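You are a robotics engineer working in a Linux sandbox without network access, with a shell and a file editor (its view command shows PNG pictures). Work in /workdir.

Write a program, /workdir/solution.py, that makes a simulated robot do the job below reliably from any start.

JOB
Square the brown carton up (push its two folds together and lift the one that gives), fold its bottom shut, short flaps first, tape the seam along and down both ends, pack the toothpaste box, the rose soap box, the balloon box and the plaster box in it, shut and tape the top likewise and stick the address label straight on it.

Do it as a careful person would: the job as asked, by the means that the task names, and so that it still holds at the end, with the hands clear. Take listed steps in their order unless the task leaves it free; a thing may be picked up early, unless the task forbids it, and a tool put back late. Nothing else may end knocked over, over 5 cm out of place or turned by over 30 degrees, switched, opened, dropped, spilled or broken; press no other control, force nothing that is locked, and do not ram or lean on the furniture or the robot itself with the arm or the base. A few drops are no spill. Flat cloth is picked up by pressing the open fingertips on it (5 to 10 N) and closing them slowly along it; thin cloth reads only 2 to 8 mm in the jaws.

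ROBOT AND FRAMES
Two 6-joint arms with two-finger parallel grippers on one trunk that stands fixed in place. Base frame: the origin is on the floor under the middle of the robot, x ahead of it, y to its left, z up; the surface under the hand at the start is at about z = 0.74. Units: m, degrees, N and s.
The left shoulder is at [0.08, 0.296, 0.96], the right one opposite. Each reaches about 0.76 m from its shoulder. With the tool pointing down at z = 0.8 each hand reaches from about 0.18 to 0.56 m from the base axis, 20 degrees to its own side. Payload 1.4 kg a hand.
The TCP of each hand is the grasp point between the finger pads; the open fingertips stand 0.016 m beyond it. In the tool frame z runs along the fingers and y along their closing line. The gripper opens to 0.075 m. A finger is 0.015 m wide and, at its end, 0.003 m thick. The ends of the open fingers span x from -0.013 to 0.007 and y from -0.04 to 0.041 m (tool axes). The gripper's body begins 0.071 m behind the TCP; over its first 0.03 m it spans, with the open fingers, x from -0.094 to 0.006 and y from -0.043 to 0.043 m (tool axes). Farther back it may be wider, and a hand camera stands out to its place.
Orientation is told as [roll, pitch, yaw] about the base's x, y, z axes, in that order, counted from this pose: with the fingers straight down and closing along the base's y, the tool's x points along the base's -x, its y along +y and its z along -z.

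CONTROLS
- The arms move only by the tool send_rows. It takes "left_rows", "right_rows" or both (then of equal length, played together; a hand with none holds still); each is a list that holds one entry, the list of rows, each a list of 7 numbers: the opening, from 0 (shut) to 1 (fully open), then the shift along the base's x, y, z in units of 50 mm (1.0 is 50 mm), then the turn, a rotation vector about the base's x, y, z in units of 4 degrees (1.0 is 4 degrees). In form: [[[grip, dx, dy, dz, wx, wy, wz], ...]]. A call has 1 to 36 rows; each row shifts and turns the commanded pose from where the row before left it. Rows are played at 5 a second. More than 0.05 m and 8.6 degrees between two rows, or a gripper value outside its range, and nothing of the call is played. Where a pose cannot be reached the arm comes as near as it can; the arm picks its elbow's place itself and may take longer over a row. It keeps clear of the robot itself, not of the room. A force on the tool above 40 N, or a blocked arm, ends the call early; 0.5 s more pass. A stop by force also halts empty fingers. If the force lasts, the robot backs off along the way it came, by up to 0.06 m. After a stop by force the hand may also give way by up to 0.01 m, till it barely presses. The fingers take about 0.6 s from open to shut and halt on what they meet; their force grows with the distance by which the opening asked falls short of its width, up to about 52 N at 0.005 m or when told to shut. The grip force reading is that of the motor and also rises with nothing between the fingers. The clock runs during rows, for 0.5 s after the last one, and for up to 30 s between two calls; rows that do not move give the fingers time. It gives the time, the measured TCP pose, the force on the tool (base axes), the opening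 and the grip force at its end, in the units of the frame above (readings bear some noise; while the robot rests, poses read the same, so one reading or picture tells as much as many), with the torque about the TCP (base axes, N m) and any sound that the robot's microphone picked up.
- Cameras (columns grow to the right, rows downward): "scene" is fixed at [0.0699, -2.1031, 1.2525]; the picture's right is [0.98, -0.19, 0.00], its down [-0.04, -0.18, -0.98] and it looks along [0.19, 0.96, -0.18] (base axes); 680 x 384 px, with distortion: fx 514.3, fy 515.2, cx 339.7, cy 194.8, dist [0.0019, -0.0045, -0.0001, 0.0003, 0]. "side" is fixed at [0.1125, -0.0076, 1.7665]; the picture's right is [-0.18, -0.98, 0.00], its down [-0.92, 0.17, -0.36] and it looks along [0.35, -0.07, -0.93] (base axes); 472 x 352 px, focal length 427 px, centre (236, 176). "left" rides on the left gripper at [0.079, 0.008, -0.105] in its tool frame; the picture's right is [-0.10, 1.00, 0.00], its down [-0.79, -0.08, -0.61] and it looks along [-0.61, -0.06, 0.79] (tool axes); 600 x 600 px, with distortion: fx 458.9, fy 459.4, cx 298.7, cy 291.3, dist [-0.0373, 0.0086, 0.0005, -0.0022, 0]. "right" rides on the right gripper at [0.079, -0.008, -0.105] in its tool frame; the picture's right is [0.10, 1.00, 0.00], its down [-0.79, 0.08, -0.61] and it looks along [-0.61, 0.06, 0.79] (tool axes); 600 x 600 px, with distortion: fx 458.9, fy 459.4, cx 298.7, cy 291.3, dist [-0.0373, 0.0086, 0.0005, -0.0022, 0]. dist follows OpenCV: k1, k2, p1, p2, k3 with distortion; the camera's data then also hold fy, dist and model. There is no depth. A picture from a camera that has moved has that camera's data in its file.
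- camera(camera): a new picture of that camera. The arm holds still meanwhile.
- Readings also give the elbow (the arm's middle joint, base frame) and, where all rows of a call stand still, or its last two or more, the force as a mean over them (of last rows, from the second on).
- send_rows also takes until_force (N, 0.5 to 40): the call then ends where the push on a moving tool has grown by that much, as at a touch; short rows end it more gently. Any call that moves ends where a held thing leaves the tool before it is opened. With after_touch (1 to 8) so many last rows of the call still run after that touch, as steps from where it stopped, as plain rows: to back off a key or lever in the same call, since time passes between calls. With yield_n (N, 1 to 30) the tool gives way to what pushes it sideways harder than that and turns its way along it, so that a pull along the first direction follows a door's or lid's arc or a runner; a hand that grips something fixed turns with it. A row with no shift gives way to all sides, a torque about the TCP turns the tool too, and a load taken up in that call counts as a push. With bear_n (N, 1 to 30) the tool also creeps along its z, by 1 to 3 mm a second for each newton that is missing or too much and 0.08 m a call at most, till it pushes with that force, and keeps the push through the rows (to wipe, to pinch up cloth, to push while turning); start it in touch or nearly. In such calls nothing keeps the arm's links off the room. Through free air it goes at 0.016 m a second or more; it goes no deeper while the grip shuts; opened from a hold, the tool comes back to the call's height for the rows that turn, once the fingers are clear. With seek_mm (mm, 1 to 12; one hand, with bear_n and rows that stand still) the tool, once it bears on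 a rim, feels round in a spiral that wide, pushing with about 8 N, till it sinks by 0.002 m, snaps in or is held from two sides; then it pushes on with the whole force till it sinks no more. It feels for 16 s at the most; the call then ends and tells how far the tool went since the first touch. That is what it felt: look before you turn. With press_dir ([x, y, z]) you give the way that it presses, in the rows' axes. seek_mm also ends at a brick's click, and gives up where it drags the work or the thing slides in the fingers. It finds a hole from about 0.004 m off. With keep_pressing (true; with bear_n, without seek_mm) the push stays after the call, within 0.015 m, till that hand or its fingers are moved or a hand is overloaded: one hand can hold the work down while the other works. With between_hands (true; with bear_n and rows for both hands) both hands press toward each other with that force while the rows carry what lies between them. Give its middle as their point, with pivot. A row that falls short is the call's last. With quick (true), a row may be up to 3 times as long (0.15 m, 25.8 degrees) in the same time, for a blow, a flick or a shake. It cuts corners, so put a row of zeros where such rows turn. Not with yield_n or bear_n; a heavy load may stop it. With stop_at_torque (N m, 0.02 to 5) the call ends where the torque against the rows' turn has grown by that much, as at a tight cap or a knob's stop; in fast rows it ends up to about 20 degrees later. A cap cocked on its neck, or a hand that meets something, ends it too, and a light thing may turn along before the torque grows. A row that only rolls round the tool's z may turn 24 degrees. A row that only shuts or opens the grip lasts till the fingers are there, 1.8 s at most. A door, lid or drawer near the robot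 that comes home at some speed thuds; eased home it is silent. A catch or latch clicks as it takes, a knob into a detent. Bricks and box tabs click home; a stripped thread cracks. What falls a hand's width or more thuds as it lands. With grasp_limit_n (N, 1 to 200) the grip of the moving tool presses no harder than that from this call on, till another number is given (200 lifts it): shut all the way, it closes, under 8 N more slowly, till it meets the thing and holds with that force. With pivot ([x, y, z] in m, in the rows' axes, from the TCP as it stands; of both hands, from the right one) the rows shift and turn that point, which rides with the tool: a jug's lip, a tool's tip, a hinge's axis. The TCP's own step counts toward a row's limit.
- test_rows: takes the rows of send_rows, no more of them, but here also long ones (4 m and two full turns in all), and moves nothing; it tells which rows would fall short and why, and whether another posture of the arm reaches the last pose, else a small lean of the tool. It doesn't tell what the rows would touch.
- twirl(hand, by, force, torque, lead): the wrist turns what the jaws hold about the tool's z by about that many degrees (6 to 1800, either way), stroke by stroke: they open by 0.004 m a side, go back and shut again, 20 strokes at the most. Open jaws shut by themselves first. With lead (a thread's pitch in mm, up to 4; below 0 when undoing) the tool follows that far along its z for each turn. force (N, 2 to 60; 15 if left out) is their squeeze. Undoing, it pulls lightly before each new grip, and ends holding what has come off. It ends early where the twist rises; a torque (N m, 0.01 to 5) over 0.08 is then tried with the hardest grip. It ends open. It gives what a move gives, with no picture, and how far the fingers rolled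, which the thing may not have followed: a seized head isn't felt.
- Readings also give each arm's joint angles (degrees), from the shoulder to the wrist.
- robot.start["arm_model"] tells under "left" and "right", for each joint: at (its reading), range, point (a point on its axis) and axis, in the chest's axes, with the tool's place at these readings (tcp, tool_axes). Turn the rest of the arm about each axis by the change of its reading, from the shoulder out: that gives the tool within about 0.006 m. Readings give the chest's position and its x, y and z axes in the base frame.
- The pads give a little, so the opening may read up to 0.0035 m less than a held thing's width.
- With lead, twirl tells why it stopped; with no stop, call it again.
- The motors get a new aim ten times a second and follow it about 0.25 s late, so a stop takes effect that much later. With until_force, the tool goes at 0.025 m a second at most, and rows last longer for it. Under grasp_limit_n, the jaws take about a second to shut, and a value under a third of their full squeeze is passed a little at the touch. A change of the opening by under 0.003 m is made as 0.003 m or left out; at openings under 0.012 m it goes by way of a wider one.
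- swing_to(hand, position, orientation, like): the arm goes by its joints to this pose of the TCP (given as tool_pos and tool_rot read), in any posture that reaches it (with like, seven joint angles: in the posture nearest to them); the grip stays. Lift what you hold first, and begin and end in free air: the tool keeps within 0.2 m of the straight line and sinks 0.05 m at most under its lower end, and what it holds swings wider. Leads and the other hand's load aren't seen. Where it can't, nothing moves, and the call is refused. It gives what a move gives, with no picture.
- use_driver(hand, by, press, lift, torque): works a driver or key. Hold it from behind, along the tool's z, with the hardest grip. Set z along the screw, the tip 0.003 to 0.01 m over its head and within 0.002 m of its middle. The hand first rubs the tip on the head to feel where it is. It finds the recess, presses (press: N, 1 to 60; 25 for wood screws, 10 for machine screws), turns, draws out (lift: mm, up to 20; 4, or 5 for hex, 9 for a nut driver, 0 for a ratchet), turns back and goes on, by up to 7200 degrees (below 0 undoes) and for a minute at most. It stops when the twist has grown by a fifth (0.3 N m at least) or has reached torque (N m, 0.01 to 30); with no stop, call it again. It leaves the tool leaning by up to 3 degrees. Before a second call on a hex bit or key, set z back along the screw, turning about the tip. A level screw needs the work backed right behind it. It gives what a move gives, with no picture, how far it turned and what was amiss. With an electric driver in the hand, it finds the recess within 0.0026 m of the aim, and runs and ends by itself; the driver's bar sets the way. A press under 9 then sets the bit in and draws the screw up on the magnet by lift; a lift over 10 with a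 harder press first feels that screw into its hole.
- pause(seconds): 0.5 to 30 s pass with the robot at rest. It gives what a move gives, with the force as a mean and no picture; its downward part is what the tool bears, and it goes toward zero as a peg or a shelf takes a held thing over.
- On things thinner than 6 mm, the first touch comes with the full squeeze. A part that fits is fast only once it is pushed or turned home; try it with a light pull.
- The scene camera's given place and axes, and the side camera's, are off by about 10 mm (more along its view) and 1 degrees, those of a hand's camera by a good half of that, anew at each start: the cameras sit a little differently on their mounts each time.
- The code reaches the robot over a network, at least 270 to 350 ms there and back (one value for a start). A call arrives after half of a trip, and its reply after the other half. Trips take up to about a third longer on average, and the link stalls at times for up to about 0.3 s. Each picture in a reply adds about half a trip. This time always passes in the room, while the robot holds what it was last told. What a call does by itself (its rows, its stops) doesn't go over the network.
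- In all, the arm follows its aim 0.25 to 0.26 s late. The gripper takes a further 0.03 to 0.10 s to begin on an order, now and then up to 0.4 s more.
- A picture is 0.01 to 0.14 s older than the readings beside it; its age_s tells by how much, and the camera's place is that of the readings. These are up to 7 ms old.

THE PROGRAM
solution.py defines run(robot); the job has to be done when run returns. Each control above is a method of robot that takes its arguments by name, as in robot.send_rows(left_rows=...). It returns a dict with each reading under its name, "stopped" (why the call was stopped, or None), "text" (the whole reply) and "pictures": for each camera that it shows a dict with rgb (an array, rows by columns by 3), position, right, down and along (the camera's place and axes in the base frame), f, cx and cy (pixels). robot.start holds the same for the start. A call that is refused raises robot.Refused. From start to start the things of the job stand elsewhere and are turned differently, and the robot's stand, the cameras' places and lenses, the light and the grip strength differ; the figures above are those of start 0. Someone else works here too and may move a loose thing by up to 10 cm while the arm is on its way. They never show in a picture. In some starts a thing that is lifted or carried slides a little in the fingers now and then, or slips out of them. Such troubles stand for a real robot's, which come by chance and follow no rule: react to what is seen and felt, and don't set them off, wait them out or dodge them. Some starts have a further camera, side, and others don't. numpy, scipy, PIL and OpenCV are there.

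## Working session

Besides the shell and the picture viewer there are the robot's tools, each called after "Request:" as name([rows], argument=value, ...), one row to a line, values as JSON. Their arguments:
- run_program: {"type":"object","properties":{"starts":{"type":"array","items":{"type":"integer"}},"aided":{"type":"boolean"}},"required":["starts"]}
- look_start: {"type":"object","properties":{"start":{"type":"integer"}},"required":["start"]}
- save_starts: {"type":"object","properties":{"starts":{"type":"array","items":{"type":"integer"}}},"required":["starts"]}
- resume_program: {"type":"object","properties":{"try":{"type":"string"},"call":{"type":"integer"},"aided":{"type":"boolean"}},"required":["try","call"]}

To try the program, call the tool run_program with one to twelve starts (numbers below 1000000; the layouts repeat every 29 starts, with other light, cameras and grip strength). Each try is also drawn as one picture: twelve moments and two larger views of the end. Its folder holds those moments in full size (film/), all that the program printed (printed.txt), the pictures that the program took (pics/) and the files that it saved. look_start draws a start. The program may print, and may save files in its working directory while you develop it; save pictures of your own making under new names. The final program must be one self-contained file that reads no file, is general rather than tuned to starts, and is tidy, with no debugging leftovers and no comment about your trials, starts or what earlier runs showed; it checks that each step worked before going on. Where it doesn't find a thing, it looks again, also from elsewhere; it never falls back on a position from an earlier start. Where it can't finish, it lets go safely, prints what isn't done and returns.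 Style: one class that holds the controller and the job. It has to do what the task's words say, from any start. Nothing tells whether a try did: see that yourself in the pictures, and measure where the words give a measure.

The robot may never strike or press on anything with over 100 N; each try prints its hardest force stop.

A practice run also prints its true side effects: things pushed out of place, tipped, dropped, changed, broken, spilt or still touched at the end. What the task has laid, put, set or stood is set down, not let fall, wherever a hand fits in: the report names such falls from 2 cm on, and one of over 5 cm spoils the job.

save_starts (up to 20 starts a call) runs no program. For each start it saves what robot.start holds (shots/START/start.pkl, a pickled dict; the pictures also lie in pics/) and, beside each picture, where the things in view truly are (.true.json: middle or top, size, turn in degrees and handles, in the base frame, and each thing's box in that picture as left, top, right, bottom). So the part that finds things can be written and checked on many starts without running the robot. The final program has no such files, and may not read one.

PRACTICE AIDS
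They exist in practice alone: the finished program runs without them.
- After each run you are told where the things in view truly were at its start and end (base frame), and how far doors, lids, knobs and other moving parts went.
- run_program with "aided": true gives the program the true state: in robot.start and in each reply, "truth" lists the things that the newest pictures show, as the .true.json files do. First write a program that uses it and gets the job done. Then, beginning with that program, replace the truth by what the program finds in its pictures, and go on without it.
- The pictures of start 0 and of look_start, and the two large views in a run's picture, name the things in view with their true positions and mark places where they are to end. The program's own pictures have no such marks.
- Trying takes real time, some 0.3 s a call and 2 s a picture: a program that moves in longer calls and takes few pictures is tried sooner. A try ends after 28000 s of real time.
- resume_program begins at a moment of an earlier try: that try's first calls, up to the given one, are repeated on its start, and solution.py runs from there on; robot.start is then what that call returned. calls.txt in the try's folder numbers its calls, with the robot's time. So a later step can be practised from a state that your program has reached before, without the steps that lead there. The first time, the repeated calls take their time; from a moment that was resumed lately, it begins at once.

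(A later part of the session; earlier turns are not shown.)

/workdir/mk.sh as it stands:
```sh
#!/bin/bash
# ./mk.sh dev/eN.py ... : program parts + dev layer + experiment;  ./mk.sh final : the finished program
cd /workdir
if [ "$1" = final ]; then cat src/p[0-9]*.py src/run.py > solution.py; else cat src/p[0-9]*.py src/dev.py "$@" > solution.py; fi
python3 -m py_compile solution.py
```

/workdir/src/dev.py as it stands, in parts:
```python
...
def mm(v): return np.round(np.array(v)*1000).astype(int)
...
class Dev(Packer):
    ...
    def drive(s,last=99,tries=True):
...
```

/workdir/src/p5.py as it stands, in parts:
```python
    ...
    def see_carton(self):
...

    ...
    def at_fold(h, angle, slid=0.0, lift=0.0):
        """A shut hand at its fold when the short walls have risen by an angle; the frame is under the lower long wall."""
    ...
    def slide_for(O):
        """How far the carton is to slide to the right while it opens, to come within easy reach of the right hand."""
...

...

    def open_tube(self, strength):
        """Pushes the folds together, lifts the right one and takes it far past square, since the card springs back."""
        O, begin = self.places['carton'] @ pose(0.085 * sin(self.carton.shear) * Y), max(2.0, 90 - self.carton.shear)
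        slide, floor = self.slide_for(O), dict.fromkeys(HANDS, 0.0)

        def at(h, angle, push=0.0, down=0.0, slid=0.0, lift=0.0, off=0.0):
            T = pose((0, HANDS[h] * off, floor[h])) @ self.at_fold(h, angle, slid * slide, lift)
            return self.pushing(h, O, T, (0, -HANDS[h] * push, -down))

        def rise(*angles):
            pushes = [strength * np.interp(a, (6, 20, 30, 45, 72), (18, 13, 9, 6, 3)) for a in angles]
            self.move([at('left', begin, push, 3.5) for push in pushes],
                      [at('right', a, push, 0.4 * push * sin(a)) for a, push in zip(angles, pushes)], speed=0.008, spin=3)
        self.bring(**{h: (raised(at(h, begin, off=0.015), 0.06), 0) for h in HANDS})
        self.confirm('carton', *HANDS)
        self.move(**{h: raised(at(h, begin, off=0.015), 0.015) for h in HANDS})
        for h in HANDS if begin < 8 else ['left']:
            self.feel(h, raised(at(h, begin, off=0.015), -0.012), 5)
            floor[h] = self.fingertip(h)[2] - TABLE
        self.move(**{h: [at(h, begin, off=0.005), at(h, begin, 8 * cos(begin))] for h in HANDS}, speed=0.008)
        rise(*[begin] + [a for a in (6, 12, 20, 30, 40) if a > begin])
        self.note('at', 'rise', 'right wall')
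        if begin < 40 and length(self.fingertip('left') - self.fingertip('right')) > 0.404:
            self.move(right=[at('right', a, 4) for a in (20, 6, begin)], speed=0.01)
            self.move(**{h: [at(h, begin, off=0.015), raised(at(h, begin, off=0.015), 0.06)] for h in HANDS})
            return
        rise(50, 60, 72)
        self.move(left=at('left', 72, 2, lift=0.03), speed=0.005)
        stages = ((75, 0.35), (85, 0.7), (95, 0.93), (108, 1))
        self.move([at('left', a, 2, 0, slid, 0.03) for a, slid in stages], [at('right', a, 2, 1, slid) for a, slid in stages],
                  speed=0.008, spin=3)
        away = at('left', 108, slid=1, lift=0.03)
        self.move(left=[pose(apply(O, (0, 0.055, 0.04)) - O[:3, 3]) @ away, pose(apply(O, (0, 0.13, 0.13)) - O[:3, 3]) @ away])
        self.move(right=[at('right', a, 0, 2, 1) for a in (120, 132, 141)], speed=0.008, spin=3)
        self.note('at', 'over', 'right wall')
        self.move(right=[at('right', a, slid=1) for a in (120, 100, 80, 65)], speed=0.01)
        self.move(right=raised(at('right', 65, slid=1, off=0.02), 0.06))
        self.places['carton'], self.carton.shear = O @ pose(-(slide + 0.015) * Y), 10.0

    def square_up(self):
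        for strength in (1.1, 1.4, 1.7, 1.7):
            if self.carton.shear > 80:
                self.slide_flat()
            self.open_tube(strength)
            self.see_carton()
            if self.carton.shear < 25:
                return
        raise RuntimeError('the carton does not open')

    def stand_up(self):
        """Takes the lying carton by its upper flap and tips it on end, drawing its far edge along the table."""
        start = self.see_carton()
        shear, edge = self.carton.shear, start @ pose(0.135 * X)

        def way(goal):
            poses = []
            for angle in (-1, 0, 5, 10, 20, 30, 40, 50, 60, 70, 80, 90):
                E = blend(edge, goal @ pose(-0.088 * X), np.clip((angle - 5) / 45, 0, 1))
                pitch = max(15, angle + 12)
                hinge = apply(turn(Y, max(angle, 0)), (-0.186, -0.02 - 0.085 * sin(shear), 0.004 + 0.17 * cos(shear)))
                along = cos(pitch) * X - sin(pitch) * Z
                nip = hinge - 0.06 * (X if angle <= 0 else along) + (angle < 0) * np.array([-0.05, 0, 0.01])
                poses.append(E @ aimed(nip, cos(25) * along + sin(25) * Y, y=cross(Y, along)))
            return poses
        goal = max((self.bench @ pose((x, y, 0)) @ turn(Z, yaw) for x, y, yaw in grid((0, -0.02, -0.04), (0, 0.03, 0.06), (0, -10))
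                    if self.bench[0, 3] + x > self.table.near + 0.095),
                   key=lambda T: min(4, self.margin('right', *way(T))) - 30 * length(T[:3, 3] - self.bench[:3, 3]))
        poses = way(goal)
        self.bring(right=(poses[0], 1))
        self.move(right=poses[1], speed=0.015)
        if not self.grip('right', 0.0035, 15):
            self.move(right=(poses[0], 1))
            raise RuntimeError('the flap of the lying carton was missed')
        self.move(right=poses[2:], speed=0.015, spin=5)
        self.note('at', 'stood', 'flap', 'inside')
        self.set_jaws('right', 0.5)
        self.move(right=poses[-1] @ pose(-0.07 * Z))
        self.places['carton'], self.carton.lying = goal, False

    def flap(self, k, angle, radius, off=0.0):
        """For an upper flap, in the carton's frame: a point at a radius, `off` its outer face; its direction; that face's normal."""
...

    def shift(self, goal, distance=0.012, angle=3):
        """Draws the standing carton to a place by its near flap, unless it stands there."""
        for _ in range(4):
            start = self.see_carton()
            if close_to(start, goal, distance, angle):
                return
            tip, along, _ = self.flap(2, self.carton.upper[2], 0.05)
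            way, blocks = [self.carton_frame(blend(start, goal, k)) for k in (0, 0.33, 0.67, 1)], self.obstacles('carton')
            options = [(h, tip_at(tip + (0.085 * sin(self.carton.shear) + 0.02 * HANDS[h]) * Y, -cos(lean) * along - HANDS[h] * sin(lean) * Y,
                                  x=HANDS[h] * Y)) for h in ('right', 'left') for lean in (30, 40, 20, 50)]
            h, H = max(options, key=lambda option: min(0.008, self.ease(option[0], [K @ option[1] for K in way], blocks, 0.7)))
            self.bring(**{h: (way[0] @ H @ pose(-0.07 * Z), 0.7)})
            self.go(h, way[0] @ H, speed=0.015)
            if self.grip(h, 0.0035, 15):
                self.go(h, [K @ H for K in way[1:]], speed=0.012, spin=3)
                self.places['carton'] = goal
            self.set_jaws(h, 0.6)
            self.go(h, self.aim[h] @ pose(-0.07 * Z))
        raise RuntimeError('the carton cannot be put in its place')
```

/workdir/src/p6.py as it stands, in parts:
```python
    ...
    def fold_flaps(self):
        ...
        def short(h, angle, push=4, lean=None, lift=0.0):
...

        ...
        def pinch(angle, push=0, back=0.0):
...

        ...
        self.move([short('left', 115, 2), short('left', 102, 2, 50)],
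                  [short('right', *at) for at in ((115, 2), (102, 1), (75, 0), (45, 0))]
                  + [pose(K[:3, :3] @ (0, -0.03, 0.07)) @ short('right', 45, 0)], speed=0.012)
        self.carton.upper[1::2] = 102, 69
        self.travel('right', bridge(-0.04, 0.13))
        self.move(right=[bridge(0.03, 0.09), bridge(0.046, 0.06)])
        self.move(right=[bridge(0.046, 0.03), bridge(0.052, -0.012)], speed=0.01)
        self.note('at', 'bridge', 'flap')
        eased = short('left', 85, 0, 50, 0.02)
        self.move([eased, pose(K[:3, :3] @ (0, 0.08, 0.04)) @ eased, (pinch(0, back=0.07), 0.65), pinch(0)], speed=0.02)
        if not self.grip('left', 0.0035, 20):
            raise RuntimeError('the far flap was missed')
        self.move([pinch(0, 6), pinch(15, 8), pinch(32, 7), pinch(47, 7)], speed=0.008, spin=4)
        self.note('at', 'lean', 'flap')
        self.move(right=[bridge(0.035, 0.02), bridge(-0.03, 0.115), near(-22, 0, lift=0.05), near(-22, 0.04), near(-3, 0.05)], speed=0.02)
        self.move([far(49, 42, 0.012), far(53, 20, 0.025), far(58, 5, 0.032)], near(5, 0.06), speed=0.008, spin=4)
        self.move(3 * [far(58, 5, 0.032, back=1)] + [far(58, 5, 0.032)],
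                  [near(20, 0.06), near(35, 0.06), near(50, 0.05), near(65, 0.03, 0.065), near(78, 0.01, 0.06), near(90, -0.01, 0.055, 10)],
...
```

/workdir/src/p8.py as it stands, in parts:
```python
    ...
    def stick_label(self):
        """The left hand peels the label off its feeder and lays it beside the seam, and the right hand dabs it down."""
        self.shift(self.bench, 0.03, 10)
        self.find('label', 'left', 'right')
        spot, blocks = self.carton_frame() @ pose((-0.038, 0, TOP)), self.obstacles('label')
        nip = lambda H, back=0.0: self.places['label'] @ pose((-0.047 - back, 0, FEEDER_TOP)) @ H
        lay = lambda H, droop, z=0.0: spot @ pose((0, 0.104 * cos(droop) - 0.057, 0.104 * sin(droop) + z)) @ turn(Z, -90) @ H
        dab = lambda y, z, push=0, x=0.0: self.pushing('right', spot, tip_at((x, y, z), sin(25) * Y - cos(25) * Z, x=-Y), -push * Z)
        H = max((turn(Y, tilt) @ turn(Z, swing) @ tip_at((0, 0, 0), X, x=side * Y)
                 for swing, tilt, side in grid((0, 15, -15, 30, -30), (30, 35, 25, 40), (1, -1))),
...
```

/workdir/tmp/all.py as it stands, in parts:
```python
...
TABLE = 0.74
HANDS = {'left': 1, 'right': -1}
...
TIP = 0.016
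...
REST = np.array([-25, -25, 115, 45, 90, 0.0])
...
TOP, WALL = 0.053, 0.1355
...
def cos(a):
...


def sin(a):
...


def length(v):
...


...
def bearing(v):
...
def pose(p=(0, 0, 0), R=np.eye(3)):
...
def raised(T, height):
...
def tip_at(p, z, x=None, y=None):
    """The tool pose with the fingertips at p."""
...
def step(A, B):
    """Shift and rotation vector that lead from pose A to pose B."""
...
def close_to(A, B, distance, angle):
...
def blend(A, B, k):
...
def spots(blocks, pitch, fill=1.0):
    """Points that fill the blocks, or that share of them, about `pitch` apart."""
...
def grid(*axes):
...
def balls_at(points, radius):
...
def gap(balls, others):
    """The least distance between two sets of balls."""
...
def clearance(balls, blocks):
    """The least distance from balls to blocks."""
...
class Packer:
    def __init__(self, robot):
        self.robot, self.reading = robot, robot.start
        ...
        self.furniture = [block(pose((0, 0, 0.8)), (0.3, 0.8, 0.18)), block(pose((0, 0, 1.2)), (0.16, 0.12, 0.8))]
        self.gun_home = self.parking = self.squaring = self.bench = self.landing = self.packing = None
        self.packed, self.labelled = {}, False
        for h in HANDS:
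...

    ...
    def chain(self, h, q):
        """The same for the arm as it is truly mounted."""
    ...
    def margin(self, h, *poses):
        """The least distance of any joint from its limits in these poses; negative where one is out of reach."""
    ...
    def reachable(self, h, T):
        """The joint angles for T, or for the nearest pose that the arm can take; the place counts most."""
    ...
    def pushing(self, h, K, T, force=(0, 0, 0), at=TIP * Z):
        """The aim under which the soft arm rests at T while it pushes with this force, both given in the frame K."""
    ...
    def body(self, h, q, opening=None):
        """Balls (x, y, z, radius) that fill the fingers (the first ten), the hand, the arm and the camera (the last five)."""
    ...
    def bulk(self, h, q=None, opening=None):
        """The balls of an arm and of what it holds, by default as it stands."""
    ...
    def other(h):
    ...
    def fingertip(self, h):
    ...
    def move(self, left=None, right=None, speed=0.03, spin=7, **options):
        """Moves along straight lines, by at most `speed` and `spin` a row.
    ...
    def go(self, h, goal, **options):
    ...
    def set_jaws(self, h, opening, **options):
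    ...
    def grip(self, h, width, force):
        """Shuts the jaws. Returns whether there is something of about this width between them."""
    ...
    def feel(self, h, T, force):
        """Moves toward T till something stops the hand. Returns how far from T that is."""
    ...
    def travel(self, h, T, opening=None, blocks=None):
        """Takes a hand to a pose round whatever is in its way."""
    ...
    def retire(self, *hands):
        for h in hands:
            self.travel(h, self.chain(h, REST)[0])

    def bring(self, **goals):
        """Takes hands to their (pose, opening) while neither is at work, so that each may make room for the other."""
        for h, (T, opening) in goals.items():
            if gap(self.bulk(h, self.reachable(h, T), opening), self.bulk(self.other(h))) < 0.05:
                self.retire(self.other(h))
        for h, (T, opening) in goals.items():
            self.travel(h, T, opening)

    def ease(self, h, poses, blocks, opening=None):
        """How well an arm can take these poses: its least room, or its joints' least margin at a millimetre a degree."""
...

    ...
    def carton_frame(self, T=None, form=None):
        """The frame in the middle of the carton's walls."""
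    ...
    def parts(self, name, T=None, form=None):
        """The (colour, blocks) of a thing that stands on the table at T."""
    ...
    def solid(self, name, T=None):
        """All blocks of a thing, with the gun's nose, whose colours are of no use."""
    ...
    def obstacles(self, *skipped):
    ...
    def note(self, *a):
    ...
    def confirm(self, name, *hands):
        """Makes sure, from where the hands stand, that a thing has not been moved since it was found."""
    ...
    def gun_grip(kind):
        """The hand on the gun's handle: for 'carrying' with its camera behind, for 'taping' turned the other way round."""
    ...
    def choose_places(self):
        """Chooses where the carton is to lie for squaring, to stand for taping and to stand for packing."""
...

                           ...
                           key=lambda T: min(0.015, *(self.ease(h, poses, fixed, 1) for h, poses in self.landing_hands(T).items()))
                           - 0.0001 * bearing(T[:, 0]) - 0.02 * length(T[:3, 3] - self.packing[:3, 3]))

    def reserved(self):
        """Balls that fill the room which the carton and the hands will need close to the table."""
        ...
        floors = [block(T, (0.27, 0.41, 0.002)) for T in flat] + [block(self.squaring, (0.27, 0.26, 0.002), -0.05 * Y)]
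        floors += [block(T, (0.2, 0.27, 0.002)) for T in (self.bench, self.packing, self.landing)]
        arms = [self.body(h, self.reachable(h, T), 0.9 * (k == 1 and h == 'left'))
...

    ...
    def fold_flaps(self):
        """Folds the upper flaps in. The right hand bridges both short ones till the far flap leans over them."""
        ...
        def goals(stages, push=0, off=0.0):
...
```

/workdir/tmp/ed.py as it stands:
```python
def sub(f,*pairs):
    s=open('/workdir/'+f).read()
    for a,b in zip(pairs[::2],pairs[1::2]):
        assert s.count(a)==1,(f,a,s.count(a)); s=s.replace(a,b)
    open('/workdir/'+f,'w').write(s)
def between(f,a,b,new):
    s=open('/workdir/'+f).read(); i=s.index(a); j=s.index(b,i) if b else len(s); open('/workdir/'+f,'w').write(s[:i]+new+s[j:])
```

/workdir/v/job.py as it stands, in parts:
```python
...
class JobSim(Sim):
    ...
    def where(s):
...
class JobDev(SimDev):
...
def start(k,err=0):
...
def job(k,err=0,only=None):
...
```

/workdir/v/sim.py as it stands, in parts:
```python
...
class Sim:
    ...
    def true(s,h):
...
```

```bash
cd /workdir
cat tmp/j0.txt tmp/j1.txt | grep -v "label does\|fold the\|tape the\|stand it\|pack the.*reach -[0-9] put:900<put:38$" | cut -c1-250 | grep -B2 "^  " | grep -v "^near\|^--" | tr '\n' '|' | sed 's/|\([0-9]\)/\n\1/g'; echo; sed -n 1217p tmp/all.py | cut -c1-150
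cat > tmp/g1.py <<'EOF'
exec(open('/workdir/v/job.py').read().split("if __name__")[0])
for k in range(29):
    r,c=start(k); c.choose_places(); G=c.places['tape gun']; c.carton=SimpleNamespace(lying=False,shear=0,upper=np.full(4,90.),lower=np.full(4,90.))
    box=c.solid('carton',c.bench); fixed=np.concatenate([c.furniture,box])
    print(k,mm(G[:2,3]),'%.0f'%bearing(G[:,0]),[int(1000*c.ease('right',[G@c.gun_grip(g),raised(G@c.gun_grip(g),.05)],np.array(c.furniture),.65)) for g in ('carrying','taping')],[int(1000*c.ease('right',[G@c.gun_grip(g)],fixed,.65)) for g in ('carrying','taping')],'box',int(1000*clearance(balls_at(spots(c.solid('tape gun'),.02),0),box)),'sq',mm(c.squaring[:2,3]),'land',mm(c.landing[:2,3]),'%.0f'%bearing(c.landing[:,0]))
EOF
python3 tmp/g1.py
```

```text
2|  pack the rose : l-carton -5 put:895<put:38
12|  make room: r-tape  -8 take:872<take:36
24|  stick the labe: l-reach -3 stick_label:1426
28|  pack the rose : l-carton -3 set_jaws:535<put:899
5|  put the tape g: r-carton -16 set_jaws:535<put:899; r-reach -52 travel:594<put:890
9|  make room: r-plast -2 feel:35<take:869
17|  make room: l-label -6 feel:35<take:869
21|  put the tape g: r-carton -9 set_jaws:535<put:899
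23|  pack the rose : l-label -2 feel:35<take:869; l-carton -3 set_jaws:535<put:899
25|  pack the rose : l-label -4 take:872<take:36; l-carton -5 put:895<put:38|
        self.move([eased, pose(K[:3, :3] @ (0, 0.08, 0.04)) @ eased, (pinch(0, back=0.07), 0.65), pinch(0)], speed=0.02)Traceback (most recent call last):
  File "/workdir/tmp/g1.py", line 1, in <module>
    exec(open('/workdir/v/job.py').read().split("if __name__")[0])
    ~~~~^^^^^^^^^^^^^^^^^^^^^^^^^^^^^^^^^^^^^^^^^^^^^^^^^^^^^^^^^^
  File "<string>", line 2
    exec(open('/workdir/v/sim.py').read().split("
                                                ^
SyntaxError: unterminated string literal (detected at line 2)
```

```bash
cd /workdir && sed -i "1s/.*/exec(open('\/workdir\/v\/job.py').read().rsplit('if __name__',1)[0])/" tmp/g1.py && python3 tmp/g1.py
```

```text
0 [ 468 -483] -14 [35, -46] [35, -46] box 198 sq [450 -50] land [420 -30] 5
1 [ 569 -328] 6 [35, -48] [35, -48] box 52 sq [450 -50] land [420 -30] 5
2 [ 611 -291] 16 [35, -41] [35, -41] box 27 sq [460 -50] land [445 -30] 5
3 [ 484 -441] 10 [35, -24] [35, -24] box 145 sq [ 450 -150] land [400 -30] 10
4 [ 513 -283] 7 [35, -52] [19, -52] box -1 sq [450 -90] land [400 -30] 10
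5 [ 431 -262] -3 [29, -53] [-18, -53] box -1 sq [450 -50] land [420 -30] 5
6 [ 484 -290] 9 [35, -48] [22, -48] box 0 sq [450 -50] land [420 -30] 5
7 [ 511 -289] 10 [35, -48] [26, -48] box 0 sq [450 -70] land [400 -30] 15
8 [ 550 -422] 10 [35, -30] [35, -30] box 134 sq [460 -50] land [445 -30] 5
9 [ 535 -379] 29 [35, -13] [35, -13] box 79 sq [450 -50] land [420 -30] 5
10 [ 533 -289] -5 [35, -56] [11, -56] box 12 sq [450 -50] land [420 -30] 5
11 [ 660 -280] -4 [35, -57] [26, -57] box 50 sq [440 -50] land [425 -30] 5
12 [ 460 -281] 27 [35, -27] [20, -27] box 0 sq [450 -50] land [420 -30] 5
13 [ 470 -450] 14 [35, -17] [35, -17] box 148 sq [450 -90] land [420 -30] 5
14 [ 477 -300] 9 [35, -47] [30, -47] box 5 sq [450 -50] land [420 -30] 5
15 [ 497 -391] 22 [35, -18] [35, -18] box 88 sq [450 -50] land [420 -30] 5
16 [ 416 -536] 21 [35, 5] [35, 5] box 218 sq [ 410 -150] land [400 -30] 15
17 [ 520 -430] 0 [35, -39] [35, -39] box 145 sq [ 450 -110] land [400 -30] 10
18 [ 560 -333] 4 [35, -49] [35, -49] box 55 sq [450 -50] land [420 -30] 5
19 [ 614 -443] 23 [35, -15] [35, -15] box 161 sq [450 -50] land [435 -30] 5
20 [ 498 -299] 3 [35, -55] [26, -55] box 10 sq [450 -70] land [420 -30] 5
21 [ 483 -288] -5 [35, -56] [2, -56] box 2 sq [450 -50] land [420 -30] 5
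22 [ 535 -440] 10 [35, -27] [35, -27] box 153 sq [450 -90] land [420 -30] 5
23 [ 550 -310] 28 [35, -24] [35, -24] box 14 sq [450 -50] land [420 -30] 5
24 [ 572 -470] -13 [35, -52] [35, -52] box 200 sq [450 -90] land [420 -30] 5
25 [ 484 -291] 10 [35, -47] [23, -47] box -1 sq [450 -50] land [420 -30] 5
26 [ 534 -440] 9 [35, -28] [35, -28] box 153 sq [450 -90] land [420 -30] 5
27 [ 564 -363] 20 [35, -27] [35, -27] box 72 sq [450 -50] land [435 -30] 5
28 [ 636 -199] 30 [35, -36] [-17, -36] box 23 sq [450 -50] land [435 -30] 5
```

```bash
cd /workdir && python3 - <<'EOF'
exec(open('/workdir/tmp/ed.py').read())
between('src/p2.py',"    def bring(self","    def ease(",'''    def bring(self, **goals):
        """Takes hands to their (pose, opening) while neither is at work; one that has no goal, or is in the way, retires first."""
        for h, (T, opening) in goals.items():
            if len(goals) == 1 or gap(self.bulk(h, self.reachable(h, T), opening), self.bulk(self.other(h))) < 0.05:
                self.retire(self.other(h))
        for h, (T, opening) in goals.items():
            self.travel(h, T, opening)

''')
sub('src/p2.py',"            self.travel(h, self.chain(h, REST)[0])","            if not close_to(self.aim[h], self.chain(h, REST)[0], 0.02, 5):\n                self.travel(h, self.chain(h, REST)[0])",
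"self.landing = self.packing = None","self.landing = self.packing = self.finishing = None")
sub('src/p5.py',"poses[-1] @ pose(-0.07 * Z)","poses[-1] @ pose(-0.045 * Z)")
between('src/p5.py',"    def open_tube(","        rise(50, 60, 72)",'''    def open_tube(self, strength):
        """Pushes the folds together, lifts the right one and takes it far past square, since the card springs back."""
        O, begin = self.places['carton'] @ pose(0.085 * sin(self.carton.shear) * Y), max(2.0, 90 - self.carton.shear)
        slide, floor = self.slide_for(O), {'left': 0.0, 'right': 0.002}

        def at(h, angle, push=0.0, down=0.0, slid=0.0, lift=0.0, off=0.0):
            T = pose((0, HANDS[h] * off, floor[h])) @ self.at_fold(h, angle, slid * slide, lift)
            return self.pushing(h, O, T, (0, -HANDS[h] * push, -down))

        def rise(*angles):
            pushes = np.interp(angles, (11, 16, 22, 30, 45, 72), (strength, 0.8 * strength, 14, 10, 6, 3))
            self.move([at('left', begin, push, 3 + push / 5) for push in pushes],
                      [at('right', a, push, 0.4 * push * sin(a)) for a, push in zip(angles, pushes)], speed=0.008, spin=3)
        self.bring(**{h: (raised(at(h, begin, off=0.015), 0.06), 0) for h in HANDS})
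        self.confirm('carton', *HANDS)
        self.move(**{h: raised(at(h, begin, off=0.015), 0.015) for h in HANDS})
        for h in HANDS if begin < 8 else ['left']:
            self.feel(h, raised(at(h, begin, off=0.015), -0.014), 5)
            floor[h] += self.fingertip(h)[2] - TABLE
        self.move([at('left', begin, 0, 4, off=0.005), at('left', begin, 8, 8)],
                  [at('right', begin, off=0.005), at('right', begin, 8 * cos(begin))], speed=0.008)
        self.note('at', 'closed in')
        rise(begin)
        self.note('at', 'squeezed')
        rise(*[a for a in (6, 11, 16, 22, 30, 40) if a > begin] or [begin])
        self.note('at', 'rise', 'right wall')
        if begin < 40 and length(self.fingertip('left') - self.fingertip('right')) > 0.404:
            self.move(right=[at('right', a, 4) for a in (20, 6, begin)], speed=0.01)
            self.move(**{h: [at(h, begin, off=0.015), raised(at(h, begin, off=0.015), 0.06)] for h in HANDS})
            return
''')
sub('src/p5.py',"(1.1, 1.4, 1.7, 1.7)","(26, 30, 33)")
between('src/p5.py',"    def shift(",None,'''    def shift(self, goal, distance=0.012, angle=3):
        """Draws the standing carton to a place, unless it stands there."""
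        for _ in range(4):
            start = self.see_carton()
            if close_to(start, goal, distance, angle):
                return
            way = [self.carton_frame(blend(start, goal, k)) for k in (0, 0.33, 0.67, 1)]
            if self.draw_by_top(way) if self.carton.upper[2] > 30 else self.draw_by_flap(way):
                self.places['carton'] = goal
        raise RuntimeError('the carton cannot be put in its place')

    def draw_by_flap(self, way):
        (tip, along, _), blocks = self.flap(2, self.carton.upper[2], 0.05), self.obstacles('carton')
        options = [(h, tip_at(tip + (0.085 * sin(self.carton.shear) + 0.02 * HANDS[h]) * Y,
                              -cos(lean) * along - HANDS[h] * sin(lean) * Y, x=HANDS[h] * Y))
                   for h in ('right', 'left') for lean in (30, 40, 20, 50)]
        h, H = max(options, key=lambda option: min(0.008, self.ease(option[0], [K @ option[1] for K in way], blocks, 0.7)))
        self.bring(**{h: (way[0] @ H @ pose(-0.06 * Z), 0.7)})
        self.confirm('carton', h)
        self.go(h, way[0] @ H, speed=0.015)
        gripped = self.grip(h, 0.0035, 15)
        if gripped:
            self.go(h, [K @ H for K in way[1:]], speed=0.012, spin=3)
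        self.set_jaws(h, 0.6)
        self.go(h, self.aim[h] @ pose(-0.06 * Z))
        return gripped

    def draw_by_top(self, way):
        options = [(h, tip_at(TOP * Z, -cos(lean) * Z - HANDS[h] * sin(lean) * Y, x=HANDS[h] * Y)) for h in HANDS for lean in (25, 35)]
        h, H = max(options, key=lambda option: min(8, self.margin(option[0], *(raised(K @ option[1], z) for K in way for z in (0, 0.05)))))
        drag = step(way[0], way[-1])[0]
        drag = 4 * drag / max(length(drag), 0.03)
        at = lambda K, force: self.pushing(h, np.eye(4), K @ H, force)
        self.bring(**{h: (raised(way[0] @ H, 0.08), 0.93)})
        self.confirm('carton', h)
        self.go(h, [raised(way[0] @ H, 0.01), at(way[0], -14 * Z)], speed=0.01)
        self.go(h, [at(K, drag - 14 * Z) for K in way] + [at(way[-1], -14 * Z)], speed=0.01, spin=3)
        self.go(h, [way[-1] @ H, raised(way[-1] @ H, 0.08)], speed=0.015)
        return True
''')
sub('src/p4.py',"    def reserved(self):",'''        shut = SimpleNamespace(lying=False, shear=0, upper=np.full(4, 90), lower=np.full(4, 90))
        gun = np.vstack([balls_at(spots(self.solid('tape gun'), 0.03), 0),
                         self.body('right', self.reachable('right', self.gun_home @ self.gun_grip('carrying')), 0.65)])
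        self.finishing = max((pose((x, y, 0)) @ self.bench for y, x in grid((0, 0.04, 0.08, 0.12), (0, -0.03))),
                             key=lambda T: min(0.035, clearance(gun, self.parts('carton', T, shut)[0][1])))

    def reserved(self):''',"T[:3, 3] - self.packing[:3, 3]))\n\n        shut","T[:3, 3] - self.packing[:3, 3]))\n        shut",
"for T in (self.bench, self.packing, self.landing)]","for T in (self.bench, self.packing, self.landing, self.finishing)]")
sub('src/p8.py',"self.shift(self.bench, 0.03, 10)","self.shift(self.finishing, 0.02, 10)")
EOF
cat > tmp/g2.py <<'EOF'
exec(open('/workdir/v/job.py').read().rsplit('if __name__',1)[0])
r,c=start(3); c.choose_places(); c.places={'carton':c.bench,'label':c.places['label']}; c.carton=SimpleNamespace(lying=False,shear=0,upper=np.zeros(4),lower=np.zeros(4))
log={}
def watch():
    A,B=[c.body(h,r.true(h),r.w[h]) for h in HANDS]; D=length(A[:,None,:3]-B[:,:3])-A[:,3:]-B[:,3]; i,j=np.unravel_index(D.argmin(),D.shape); w=r.where()
    if D.min()<log.get(w,(.03,))[0]: log[w]=(D.min(),i,j)
r.watch=watch
for real in (0,1):
    if real: JobDev.pushing=Packer.pushing
    log={}; c.carton.upper=np.zeros(4)
    try: c.fold_flaps()
    except RuntimeError as e: print(e)
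    print(real,*[f'{w} {v*1000:.0f} {i},{j};' for w,(v,i,j) in log.items()])
EOF
python3 tmp/g2.py; grep -n "def fold_flaps" tmp/all.py
```

```text
0 fold_flaps:1243 15 7,1; fold_flaps:1244 16 7,1; fold_flaps:1247 2 9,38;
1 fold_flaps:1243 19 9,1; fold_flaps:1244 18 7,1; fold_flaps:1247 2 9,38;
1205:    def fold_flaps(self):
```

```bash
cd /workdir && python3 - <<'EOF'
exec(open('/workdir/tmp/ed.py').read())
sub('src/p6.py',"""        eased = short('left', 85, 0, 50, 0.02)
        self.move([eased, pose(K[:3, :3] @ (0, 0.08, 0.04)) @ eased, (pinch(0, back=0.07), 0.65), pinch(0)], speed=0.02)""",
"""        self.move([pose(K[:3, :3] @ (0, y, z)) @ short('left', 95, 0, 50) for y, z in ((0, 0.004), (0.025, 0.02), (0.08, 0.065))]
                  + [(pinch(0, back=0.07), 0.65), pinch(0)], speed=0.02)""")
EOF
python3 tmp/g2.py; python3 v/job.py 5 | cut -c1-200
cat > dev/f2.py <<'EOF'
def run(robot): Dev(robot).drive(tries=False)
EOF
./mk.sh dev/f2.py
```

```text
0 fold_flaps:1243 15 7,1; fold_flaps:1244 16 7,1; fold_flaps:1246 17 11,38;
1 fold_flaps:1243 19 9,1; fold_flaps:1244 18 7,1; fold_flaps:1246 17 11,38;
The label does not lie straight on the carton.
5
near 0.20 cpu 46 calls 397 pics 66 t 643
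  stand it on en: r-reach -26 stand_up:1154
  tape the botto: l-carton -4 lay_strip:1310<tape_seam:1346; l-reach -4 lay_strip:1309<tape_seam:1346
  pack the rose : l-carton -2 put:896<put:38; l-reach -5 put:901<put:38
  pack the plast: r-reach -3 put:901<put:38
  tape the top: l-carton -4 lay_strip:1310<tape_seam:1346
```

Request:
run_program(starts=[3,26], aided=true)

```text
start 3: the program ran to its end; ended at 572 s after 238 calls; force stops 0; side effects: sa gun is still touched; picture: runs/067_start3/film.png
truly, at the start (base frame, m): toothpaste box middle [0.31, 0.191, 0.756], turned 104.0 degrees; brown carton inside top [0.405, -0.005, 0.828], turned -90.0 degrees; rose soap box middle [0.419, 0.245, 0.755], turned 168.0 degrees; balloon box middle [0.351, 0.367, 0.758], turned 138.0 degrees; plaster box middle [0.335, -0.37, 0.753], turned -93.0 degrees; address label middle [0.535, 0.24, 0.815], turned -90.0 degrees; blue tape gun middle [0.484, -0.441, 0.769], turned 10.0 degrees; brown carton right bottom flap middle [0.36, -0.21, 0.745], turned to -0.0 degrees (shut 90.0, open 0.0); brown carton back bottom flap middle [0.356, -0.175, 0.752], turned to 0.0 degrees (shut 90.0, open 0.0); brown carton right wall middle [0.45, -0.21, 0.745], turned to 2.0 degrees (shut 90.0, open 0.0); brown carton back wall middle [0.45, -0.175, 0.752], turned to 178.0 degrees (shut 90.0, open 0.0); brown carton right top flap middle [0.54, -0.21, 0.745], turned to -0.0 degrees (shut 90.0, open 0.0); brown carton back top flap middle [0.544, -0.175, 0.752], turned to 0.0 degrees (shut 90.0, open 0.0)
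truly, at the end (base frame, m): toothpaste box middle [0.444, 0.399, 0.756], turned -59.0 degrees; rose soap box middle [0.57, 0.375, 0.755], turned -89.0 degrees; balloon box middle [0.351, 0.367, 0.758], turned 138.0 degrees; plaster box middle [0.444, -0.573, 0.753], turned -150.0 degrees; address label middle [0.535, 0.24, 0.815], turned -90.0 degrees; blue tape gun middle [0.536, -0.41, 1.117], turned 78.0 degrees; brown carton back wall middle [0.491, -0.18, 0.888], turned to 122.9 degrees (shut 90.0, open 0.0); brown carton back bottom flap middle [0.397, -0.182, 0.887], turned to 1.7 degrees (shut 90.0, open 0.0); brown carton back top flap middle [0.585, -0.178, 0.888], turned to 0.0 degrees (shut 90.0, open 0.0); brown carton right wall middle [0.493, -0.256, 0.814], turned to 57.1 degrees (shut 90.0, open 0.0); brown carton right bottom flap middle [0.403, -0.258, 0.814], turned to -0.1 degrees (shut 90.0, open 0.0); brown carton right top flap middle [0.583, -0.253, 0.814], turned to -0.0 degrees (shut 90.0, open 0.0); brown carton left wall middle [0.487, -0.012, 0.816], turned to 57.1 degrees (shut 90.0, open 0.0); brown carton left bottom flap middle [0.397, -0.015, 0.816], turned to 0.3 degrees (shut 90.0, open 0.0); brown carton left top flap middle [0.576, -0.01, 0.816], turned to 0.0 degrees (shut 90.0, open 0.0); brown carton front bottom flap middle [0.395, -0.09, 0.742], turned to 0.0 degrees (shut 90.0, open 0.0)
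truly, parts that move: brown carton right bottom flap turns from 90 (shut) to 0 (open) degrees: -0 at the start, -0.1 to -0 on the way, -0.1 at the end; brown carton back bottom flap turns from 90 (shut) to 0 (open) degrees: 0 at the start, 0 to 2.6 on the way, 1.7 at the end; brown carton right wall turns from 90 (shut) to 0 (open) degrees: 2 at the start, 2 to 135 on the way, 57.1 at the end; brown carton back wall turns from 90 (shut) to 0 (open) degrees: 178 at the start, 45 to 178 on the way, 122.9 at the end; brown carton right top flap turns from 90 (shut) to 0 (open) degrees: -0 at the start, -0 to -0 on the way, -0 at the end; brown carton back top flap turns from 90 (shut) to 0 (open) degrees: 0 at the start, 0 to 0 on the way, 0 at the end; brown carton left wall turns from 90 (shut) to 0 (open) degrees: 2 at the start, 2 to 135 on the way, 57.1 at the end; brown carton front top flap turns from 90 (shut) to 0 (open) degrees: 0 at the start, 0 to 0.1 on the way, 0.1 at the end
crash in tape the bottom #236

start 26: the program ran to its end; ended at 279 s after 122 calls; force stops 0; side effects: none; picture: runs/067_start26/film.png
truly, at the start (base frame, m): brown carton middle [0.52, -0.018, 0.742], turned -97.0 degrees; toothpaste box middle [0.38, 0.24, 0.756], turned -87.0 degrees; brown carton inside top [0.476, -0.012, 0.828], turned -97.0 degrees; rose soap box middle [0.459, 0.203, 0.755], turned 80.0 degrees; balloon box middle [0.52, 0.356, 0.758], turned 16.0 degrees; plaster box middle [0.385, -0.37, 0.753], turned -93.0 degrees; address label middle [0.585, 0.24, 0.815], turned -90.0 degrees; brown carton back bottom flap middle [0.406, -0.175, 0.752], turned to 0.0 degrees (shut 90.0, open 0.0); brown carton front bottom flap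 middle [0.427, -0.006, 0.742], turned to 0.0 degrees (shut 90.0, open 0.0); brown carton left bottom flap middle [0.435, 0.028, 0.749], turned to 0.0 degrees (shut 90.0, open 0.0); brown carton right bottom flap middle [0.406, -0.21, 0.745], turned to -0.0 degrees (shut 90.0, open 0.0); brown carton back wall middle [0.499, -0.186, 0.752], turned to 178.0 degrees (shut 90.0, open 0.0); brown carton left wall middle [0.524, 0.017, 0.749], turned to 2.0 degrees (shut 90.0, open 0.0); brown carton right wall middle [0.495, -0.221, 0.745], turned to 2.0 degrees (shut 90.0, open 0.0); brown carton back top flap middle [0.592, -0.198, 0.752], turned to 0.0 degrees (shut 90.0, open 0.0); brown carton front top flap middle [0.613, -0.029, 0.742], turned to 0.0 degrees (shut 90.0, open 0.0)
truly, at the end (base frame, m): brown carton middle [0.445, -0.122, 0.742], turned -92.0 degrees; toothpaste box middle [0.352, 0.324, 0.756], turned 90.0 degrees; rose soap box middle [0.429, 0.42, 0.755], turned -60.0 degrees; balloon box middle [0.52, 0.356, 0.758], turned 16.0 degrees; plaster box middle [0.385, -0.37, 0.753], turned -93.0 degrees; address label middle [0.585, 0.24, 0.815], turned -90.0 degrees; brown carton back bottom flap middle [0.35, -0.17, 0.909], turned to -1.0 degrees (shut 90.0, open 0.0); brown carton right bottom flap middle [0.351, -0.267, 0.824], turned to -0.1 degrees (shut 90.0, open 0.0); brown carton back wall middle [0.444, -0.172, 0.908], turned to 107.1 degrees (shut 90.0, open 0.0); brown carton right wall middle [0.441, -0.269, 0.824], turned to 72.9 degrees (shut 90.0, open 0.0); brown carton front bottom flap middle [0.351, -0.12, 0.742], turned to 0.1 degrees (shut 90.0, open 0.0); brown carton left bottom flap middle [0.358, -0.023, 0.825], turned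 to 0.3 degrees (shut 90.0, open 0.0); brown carton left wall middle [0.448, -0.026, 0.825], turned to 72.9 degrees (shut 90.0, open 0.0); brown carton back top flap middle [0.538, -0.175, 0.908], turned to 0.0 degrees (shut 90.0, open 0.0); brown carton right top flap middle [0.531, -0.272, 0.824], turned to -0.0 degrees (shut 90.0, open 0.0); brown carton left top flap middle [0.538, -0.028, 0.825], turned to -0.0 degrees (shut 90.0, open 0.0)
truly, parts that move: brown carton back bottom flap turns from 90 (shut) to 0 (open) degrees: 0 at the start, -13.5 to 0.4 on the way, -1 at the end; brown carton front bottom flap turns from 90 (shut) to 0 (open) degrees: 0 at the start, 0 to 0.1 on the way, 0.1 at the end; brown carton left bottom flap turns from 90 (shut) to 0 (open) degrees: 0 at the start, 0 to 0.3 on the way, 0.3 at the end; brown carton right bottom flap turns from 90 (shut) to 0 (open) degrees: -0 at the start, -0.1 to -0 on the way, -0.1 at the end; brown carton back wall turns from 90 (shut) to 0 (open) degrees: 178 at the start, 45 to 178 on the way, 107.1 at the end; brown carton left wall turns from 90 (shut) to 0 (open) degrees: 2 at the start, 2 to 135 on the way, 72.9 at the end; brown carton right wall turns from 90 (shut) to 0 (open) degrees: 2 at the start, 2 to 135 on the way, 72.9 at the end; brown carton back top flap turns from 90 (shut) to 0 (open) degrees: 0 at the start, 0 to 0 on the way, 0 at the end
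crash in stand it on end #120
```

```bash
cd /workdir; grep -v "^  File\|^    [a-z~^]\|^     *[~^]\|^$\|Traceback\|During" runs/067_start3/log.txt | cut -c1-200 | tail -n +7;  grep -v "^  File\|^    [a-z~^]\|^     *[~^]\|^$\|Traceback\|During" runs/067_start26/log.txt | cut -c1-200 | tail -n +2
```

```text
   #81 carton [458 -91] -0 err [ 8 -1]-0.0 sd 0.3 0.1 n 389 ev 1.00
     form 88 [0 0 0 0] bbf:0 fbf:0 lbf:0 ltf:0 rbf:-0 rw:2
   #93 carton [ 451 -150] 0 err [ 7 -2]0.2 sd 0.3 0.1 n 372 ev 1.00
     form 88 [0 0 0 0] bbf:0 fbf:-0 lbf:0 ltf:0 rbf:-0 rw:2
   #97 carton [ 452 -150] -1 err [ 8 -1]-1.2 sd 0.6 0.3 n 58 ev 1.00
   #97 confirm carton 0 491 [1 1] -1.3
   #103 closed in l tip[436  60 742] F[0 8 8] w0 r tip[ 440 -349  742] F[-2 -6  3] w0 
   #104 squeezed l tip[436  54 744] F[-1 26  7] w0 r tip[ 440 -343  744] F[ -1 -23   1] w0 
   #105 rise l tip[436  60 742] F[-1  8  5] w0 r tip[ 441 -319  837] F[ 0 -7  2] w0 rw:36
   #111 over l tip[439 115 901] F[ 0 -1  0] w0 r tip[ 440 -146  849] F[-2 -3  1] w0 rw:135
   #118 carton [ 458 -152] 1 err [ 9 -5]0.8 sd 0.5 0.2 n 203 ev 1.00
     form 16 [-1 -3 -4  0] bbf:0 btf:0 lbf:0 ltf:0 rbf:-0 rw:76
== 3 stand it on end #118 t287
   #122 carton [ 455 -149] 1 err ? sd 0.3 0.2 n 340 ev 1.00
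     form 14 [ 0 -3  2  4] bbf:0 btf:0 fbf:0 lbf:0 rbf:-0 rtf:-0 rw:76
   >> #124 right hand out of reach, approached as far as the arm can: row 21 (row 21: the arm would meet the robot's body; short by 0.009 m and 7.0 degrees)
   !! #125 reach right -7 [ 345 -191  909] [ 31   9 181 -87  95 -83]
   !! #126 reach right -7 [ 345 -191  909] [ 31   9 181 -87  95 -83]
   !! #127 reach right -20 [543 -92 985] [ 19  64  14 105  63 -69]
   >> #128 right hand out of reach, approached as far as the arm can: row 17 (row 17: joint 4 at its end (1 is at the shoulder); short by 0.012 m and 2.0 degrees)
   #128 stood l tip[ 339  428 1053] F[0 0 0] w75 r tip[305 -55 992] F[-1  0  0] w0 bbf:2 btf:0 fbf:0 i:[ 439 -115  828]y-89tNone lbf:0 ltf:0 rbf:-0
   !! #130 reach right -29 [ 391  -79 1011] [ 22  59  14 114  58 -17]
== 4 fold the bottom shut #131 t322
   #135 carton [ 489 -118] 34 err [ 5 21]33.0 sd 1.0 0.6 n 33 ev 0.85
     form 7 [-1 -3  4  4] bbf:2 btf:0 fbf:0 lbf:0 rbf:-0 rtf:-0 rw:72
   #138 carton [ 473 -208] 20 err [-12 -69]19.2 sd 20.0 6.3 n 2 ev 0.90
   #138 confirm carton 11 303 [0 0] 0.0
   #147 carton [ 500 -175] -22 err [ 15 -36]-23.4 sd 2.3 1.1 n 30 ev 0.96
   #149 carton [ 517 -141] -43 err [32 -2]-44.4 sd 1.1 0.5 n 31 ev 0.92
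     form 9 [-10  -2   6   4] bbf:2 btf:0 lbf:0 ltf:0 rbf:-0 rtf:-0 rw:72
   #152 carton [618 -25] -84 err [133 114]-84.9 sd 18.3 5.9 n 10 ev 0.88
   #152 confirm carton 13 108 [0 0] 0.0
   !! #156 reach right -15 [ 396 -187 1025] [   3   27   67  100   41 -101]
   #161 carton [ 474 -149] 21 err [-10  -9]19.6 sd 5.3 0.5 n 14 ev 0.84
   >> #162 right hand out of reach, approached as far as the arm can: row 15 (row 15: the arm would meet the robot's body; short by 0.007 m and 2.0 degrees)
   #163 carton [ 446 -115] 6 err [-39  24]5.1 sd 0.6 0.5 n 47 ev 0.86
     form 6 [-13  -2   6   7] bbf:2 fbf:0 lbf:0 ltf:0 rbf:-0 rw:72
   #166 carton [ 475 -233] 15 err ? sd 10.1 0.9 n 21 ev 0.89
   #166 confirm carton 29 334 [0 0] 0.0
   #175 carton [ 474 -115] 11 err [-11  24]10.3 sd 2.1 0.9 n 43 ev 0.89
   #177 carton [ 466 -119] 8 err ? sd 0.7 0.3 n 61 ev 0.83
     form 4 [-10   1   5   6] bbf:2 btf:0 fbf:0 lbf:0 ltf:0 rbf:-0
   #181 carton [ 489 -140] 25 err [ 5 -1]23.5 sd 5.8 0.6 n 9 ev 0.94
   #181 confirm carton 25 893 [0 0] 0.0
   #182 shorts l tip[476 -23 886] F[-1  1  0] w0 r tip[ 506 -207  891] F[ 0 -2  2] w1 bbf:2 btf:0 fbf:0 lbf:0 ltf:0 rbf:-0 rtf:-0
   #187 bridge l tip[481 -40 909] F[ 0  0 -1] w0 r tip[451 -70 918] F[-2  0 -1] w1 bbf:2 btf:0 fbf:0 lbf:0 ltf:0 rbf:-0 rtf:-0
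   #191 lean l tip[479 -20 927] F[ 0 -1  0] w0 r tip[451 -70 918] F[0 0 0] w1 bbf:2 btf:0 fbf:0 lbf:0 ltf:0 rbf:-0 rtf:-0
   #195 near l tip[448 -23 939] F[ 0  0 -1] w32 r tip[ 430 -150  913] F[0 1 1] w1 bbf:2 btf:0 fbf:0 lbf:0 ltf:0 rbf:-0 rtf:-0
   #197 far l tip[434  -6 892] F[0 1 0] w56 r tip[ 429 -150  912] F[0 0 0] w1 bbf:2 btf:0 fbf:0 lbf:0 ltf:0 rbf:-0 rtf:-0
   #204 carton [ 479 -130] -18 err [-11   4]-19.0 sd 1.3 0.5 n 83 ev 0.91
     form 8 [58 87 52 87] bbf:2 btf:0 fbf:0 lbf:0 ltf:0 rbf:-0 rw:57
== 5 tape the bottom #204 t508
   #208 carton [ 482 -169] 14 err [ -8 -35]12.6 sd 0.7 0.4 n 80 ev 0.93
     form 11 [60 91 54 82] bbf:2 btf:0 lbf:0 ltf:0 rbf:-0 rw:57
   #211 tape gun [ 346 -521] 40 err [ 4 -6]-0.3 sd 2.2 0.7 n 13 ev 0.98
   #213 tape gun [ 350 -517] 40 err [ 8 -2]-0.2 sd 0.5 0.2 n 109 ev 1.00
   #215 tape gun [ 337 -532] 36 err [ -5 -17]-4.1 sd 3.1 1.5 n 7 ev 0.70
   #217 tape gun [ 352 -515] 40 err [10  0]-0.2 sd 0.3 0.3 n 90 ev 1.00
   #219 tape gun [ 323 -541] 39 err [-19 -26]-1.2 sd 3.8 0.9 n 9 ev 0.33
   #221 tape gun [ 350 -516] 40 err [ 8 -1]-0.4 sd 0.4 0.3 n 97 ev 0.99
   #223 tape gun [ 328 -538] 38 err [-14 -23]-1.8 sd 3.5 0.8 n 11 ev 0.43
   #225 tape gun [ 350 -516] 40 err [ 8 -1]-0.4 sd 0.7 0.4 n 48 ev 0.99
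   #227 tape gun [ 351 -517] 40 err [ 9 -2]-0.1 sd 0.4 0.4 n 20 ev 0.98
   #234 gauge [3 2 0] [0.1 0.5 0.9] sd [2.4 1.8 4.1] [1.5 3.8 1.1] 4
   #236 carton [ 530 -278] 25 err [  40 -144]23.6 sd 19.9 0.9 n 5 ev 0.19
   #236 confirm carton 45 33 [0 0] 0.0
RuntimeError: the carton has been moved
ValueError: the carton has been moved
crash in tape the bottom #236
  cal 3768 [array([-0.4,  0.3,  0.1,  0.7,  0.2, -0.2]), array([ 0. ,  0.4, -0. , -2.1, -1.2, -0.3])]
   [ 300  800 -690  510] cart tape labe toot rose ball plas
== 1 make room #28 t62
   #57 tape gun [ 538 -437] 11 err [4 4]1.3 sd 0.7 0.2 n 52 ev 1.00
== 2 square the carton up #67 t163
   #71 carton [511 -99] -7 err [2 3]0.4 sd 0.3 0.1 n 432 ev 1.00
     form 88 [0 0 0 0] bbf:0 btf:0 fbf:0 lbf:0 rbf:-0 rtf:-0 rw:2
   #86 carton [451 -89] -1 err [1 2]0.3 sd 0.3 0.1 n 326 ev 1.00
     form 88 [0 0 0 0] bbf:0 fbf:0 ftf:0 lbf:0 ltf:0 rbf:-0 rw:2
   #90 carton [448 -90] -0 err [-2  1]0.5 sd 0.5 0.2 n 68 ev 1.00
   #90 confirm carton 0 466 [-3 -1] 0.2
   #96 closed in l tip[439 121 741] F[-2 10 11] w0 r tip[ 438 -288  744] F[ 0 -5  0] w0 
   #97 squeezed l tip[440 115 743] F[-2 26 12] w0 r tip[ 438 -281  745] F[  1 -24   0] w0 
   #98 rise l tip[440 121 742] F[0 8 7] w0 r tip[ 440 -257  839] F[ 0 -5  1] w0 rw:37
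   #104 over l tip[443 116 901] F[ 1 -1  1] w0 r tip[ 439 -145  848] F[ 0 -1  3] w0 rw:135
   #111 carton [ 453 -147] 0 err [1 1]0.5 sd 0.4 0.1 n 345 ev 1.00
     form 14 [-1  2  0  1] bbf:0 btf:0 fbf:0 lbf:0 ltf:-0 rbf:-0 rw:76
== 3 stand it on end #111 t254
   #115 carton [ 456 -148] 0 err [3 0]0.6 sd 0.5 0.2 n 326 ev 1.00
     form 12 [ 0  1 -2  1] bbf:0 btf:0 fbf:0 lbf:0 rbf:-0 rtf:-0 rw:76
   !! #117 reach right -6 [ 345 -187  910] [ 33  10 181 -86  97 -81]
   !! #118 reach right -6 [ 345 -187  910] [ 33  10 181 -86  97 -81]
   !! #119 reach right -13 [ 295 -188  920] [ 48 -18 188 -64 111 -77]
RuntimeError: the flap of the lying carton was missed
ValueError: the flap of the lying carton was missed
crash in stand it on end #120
```

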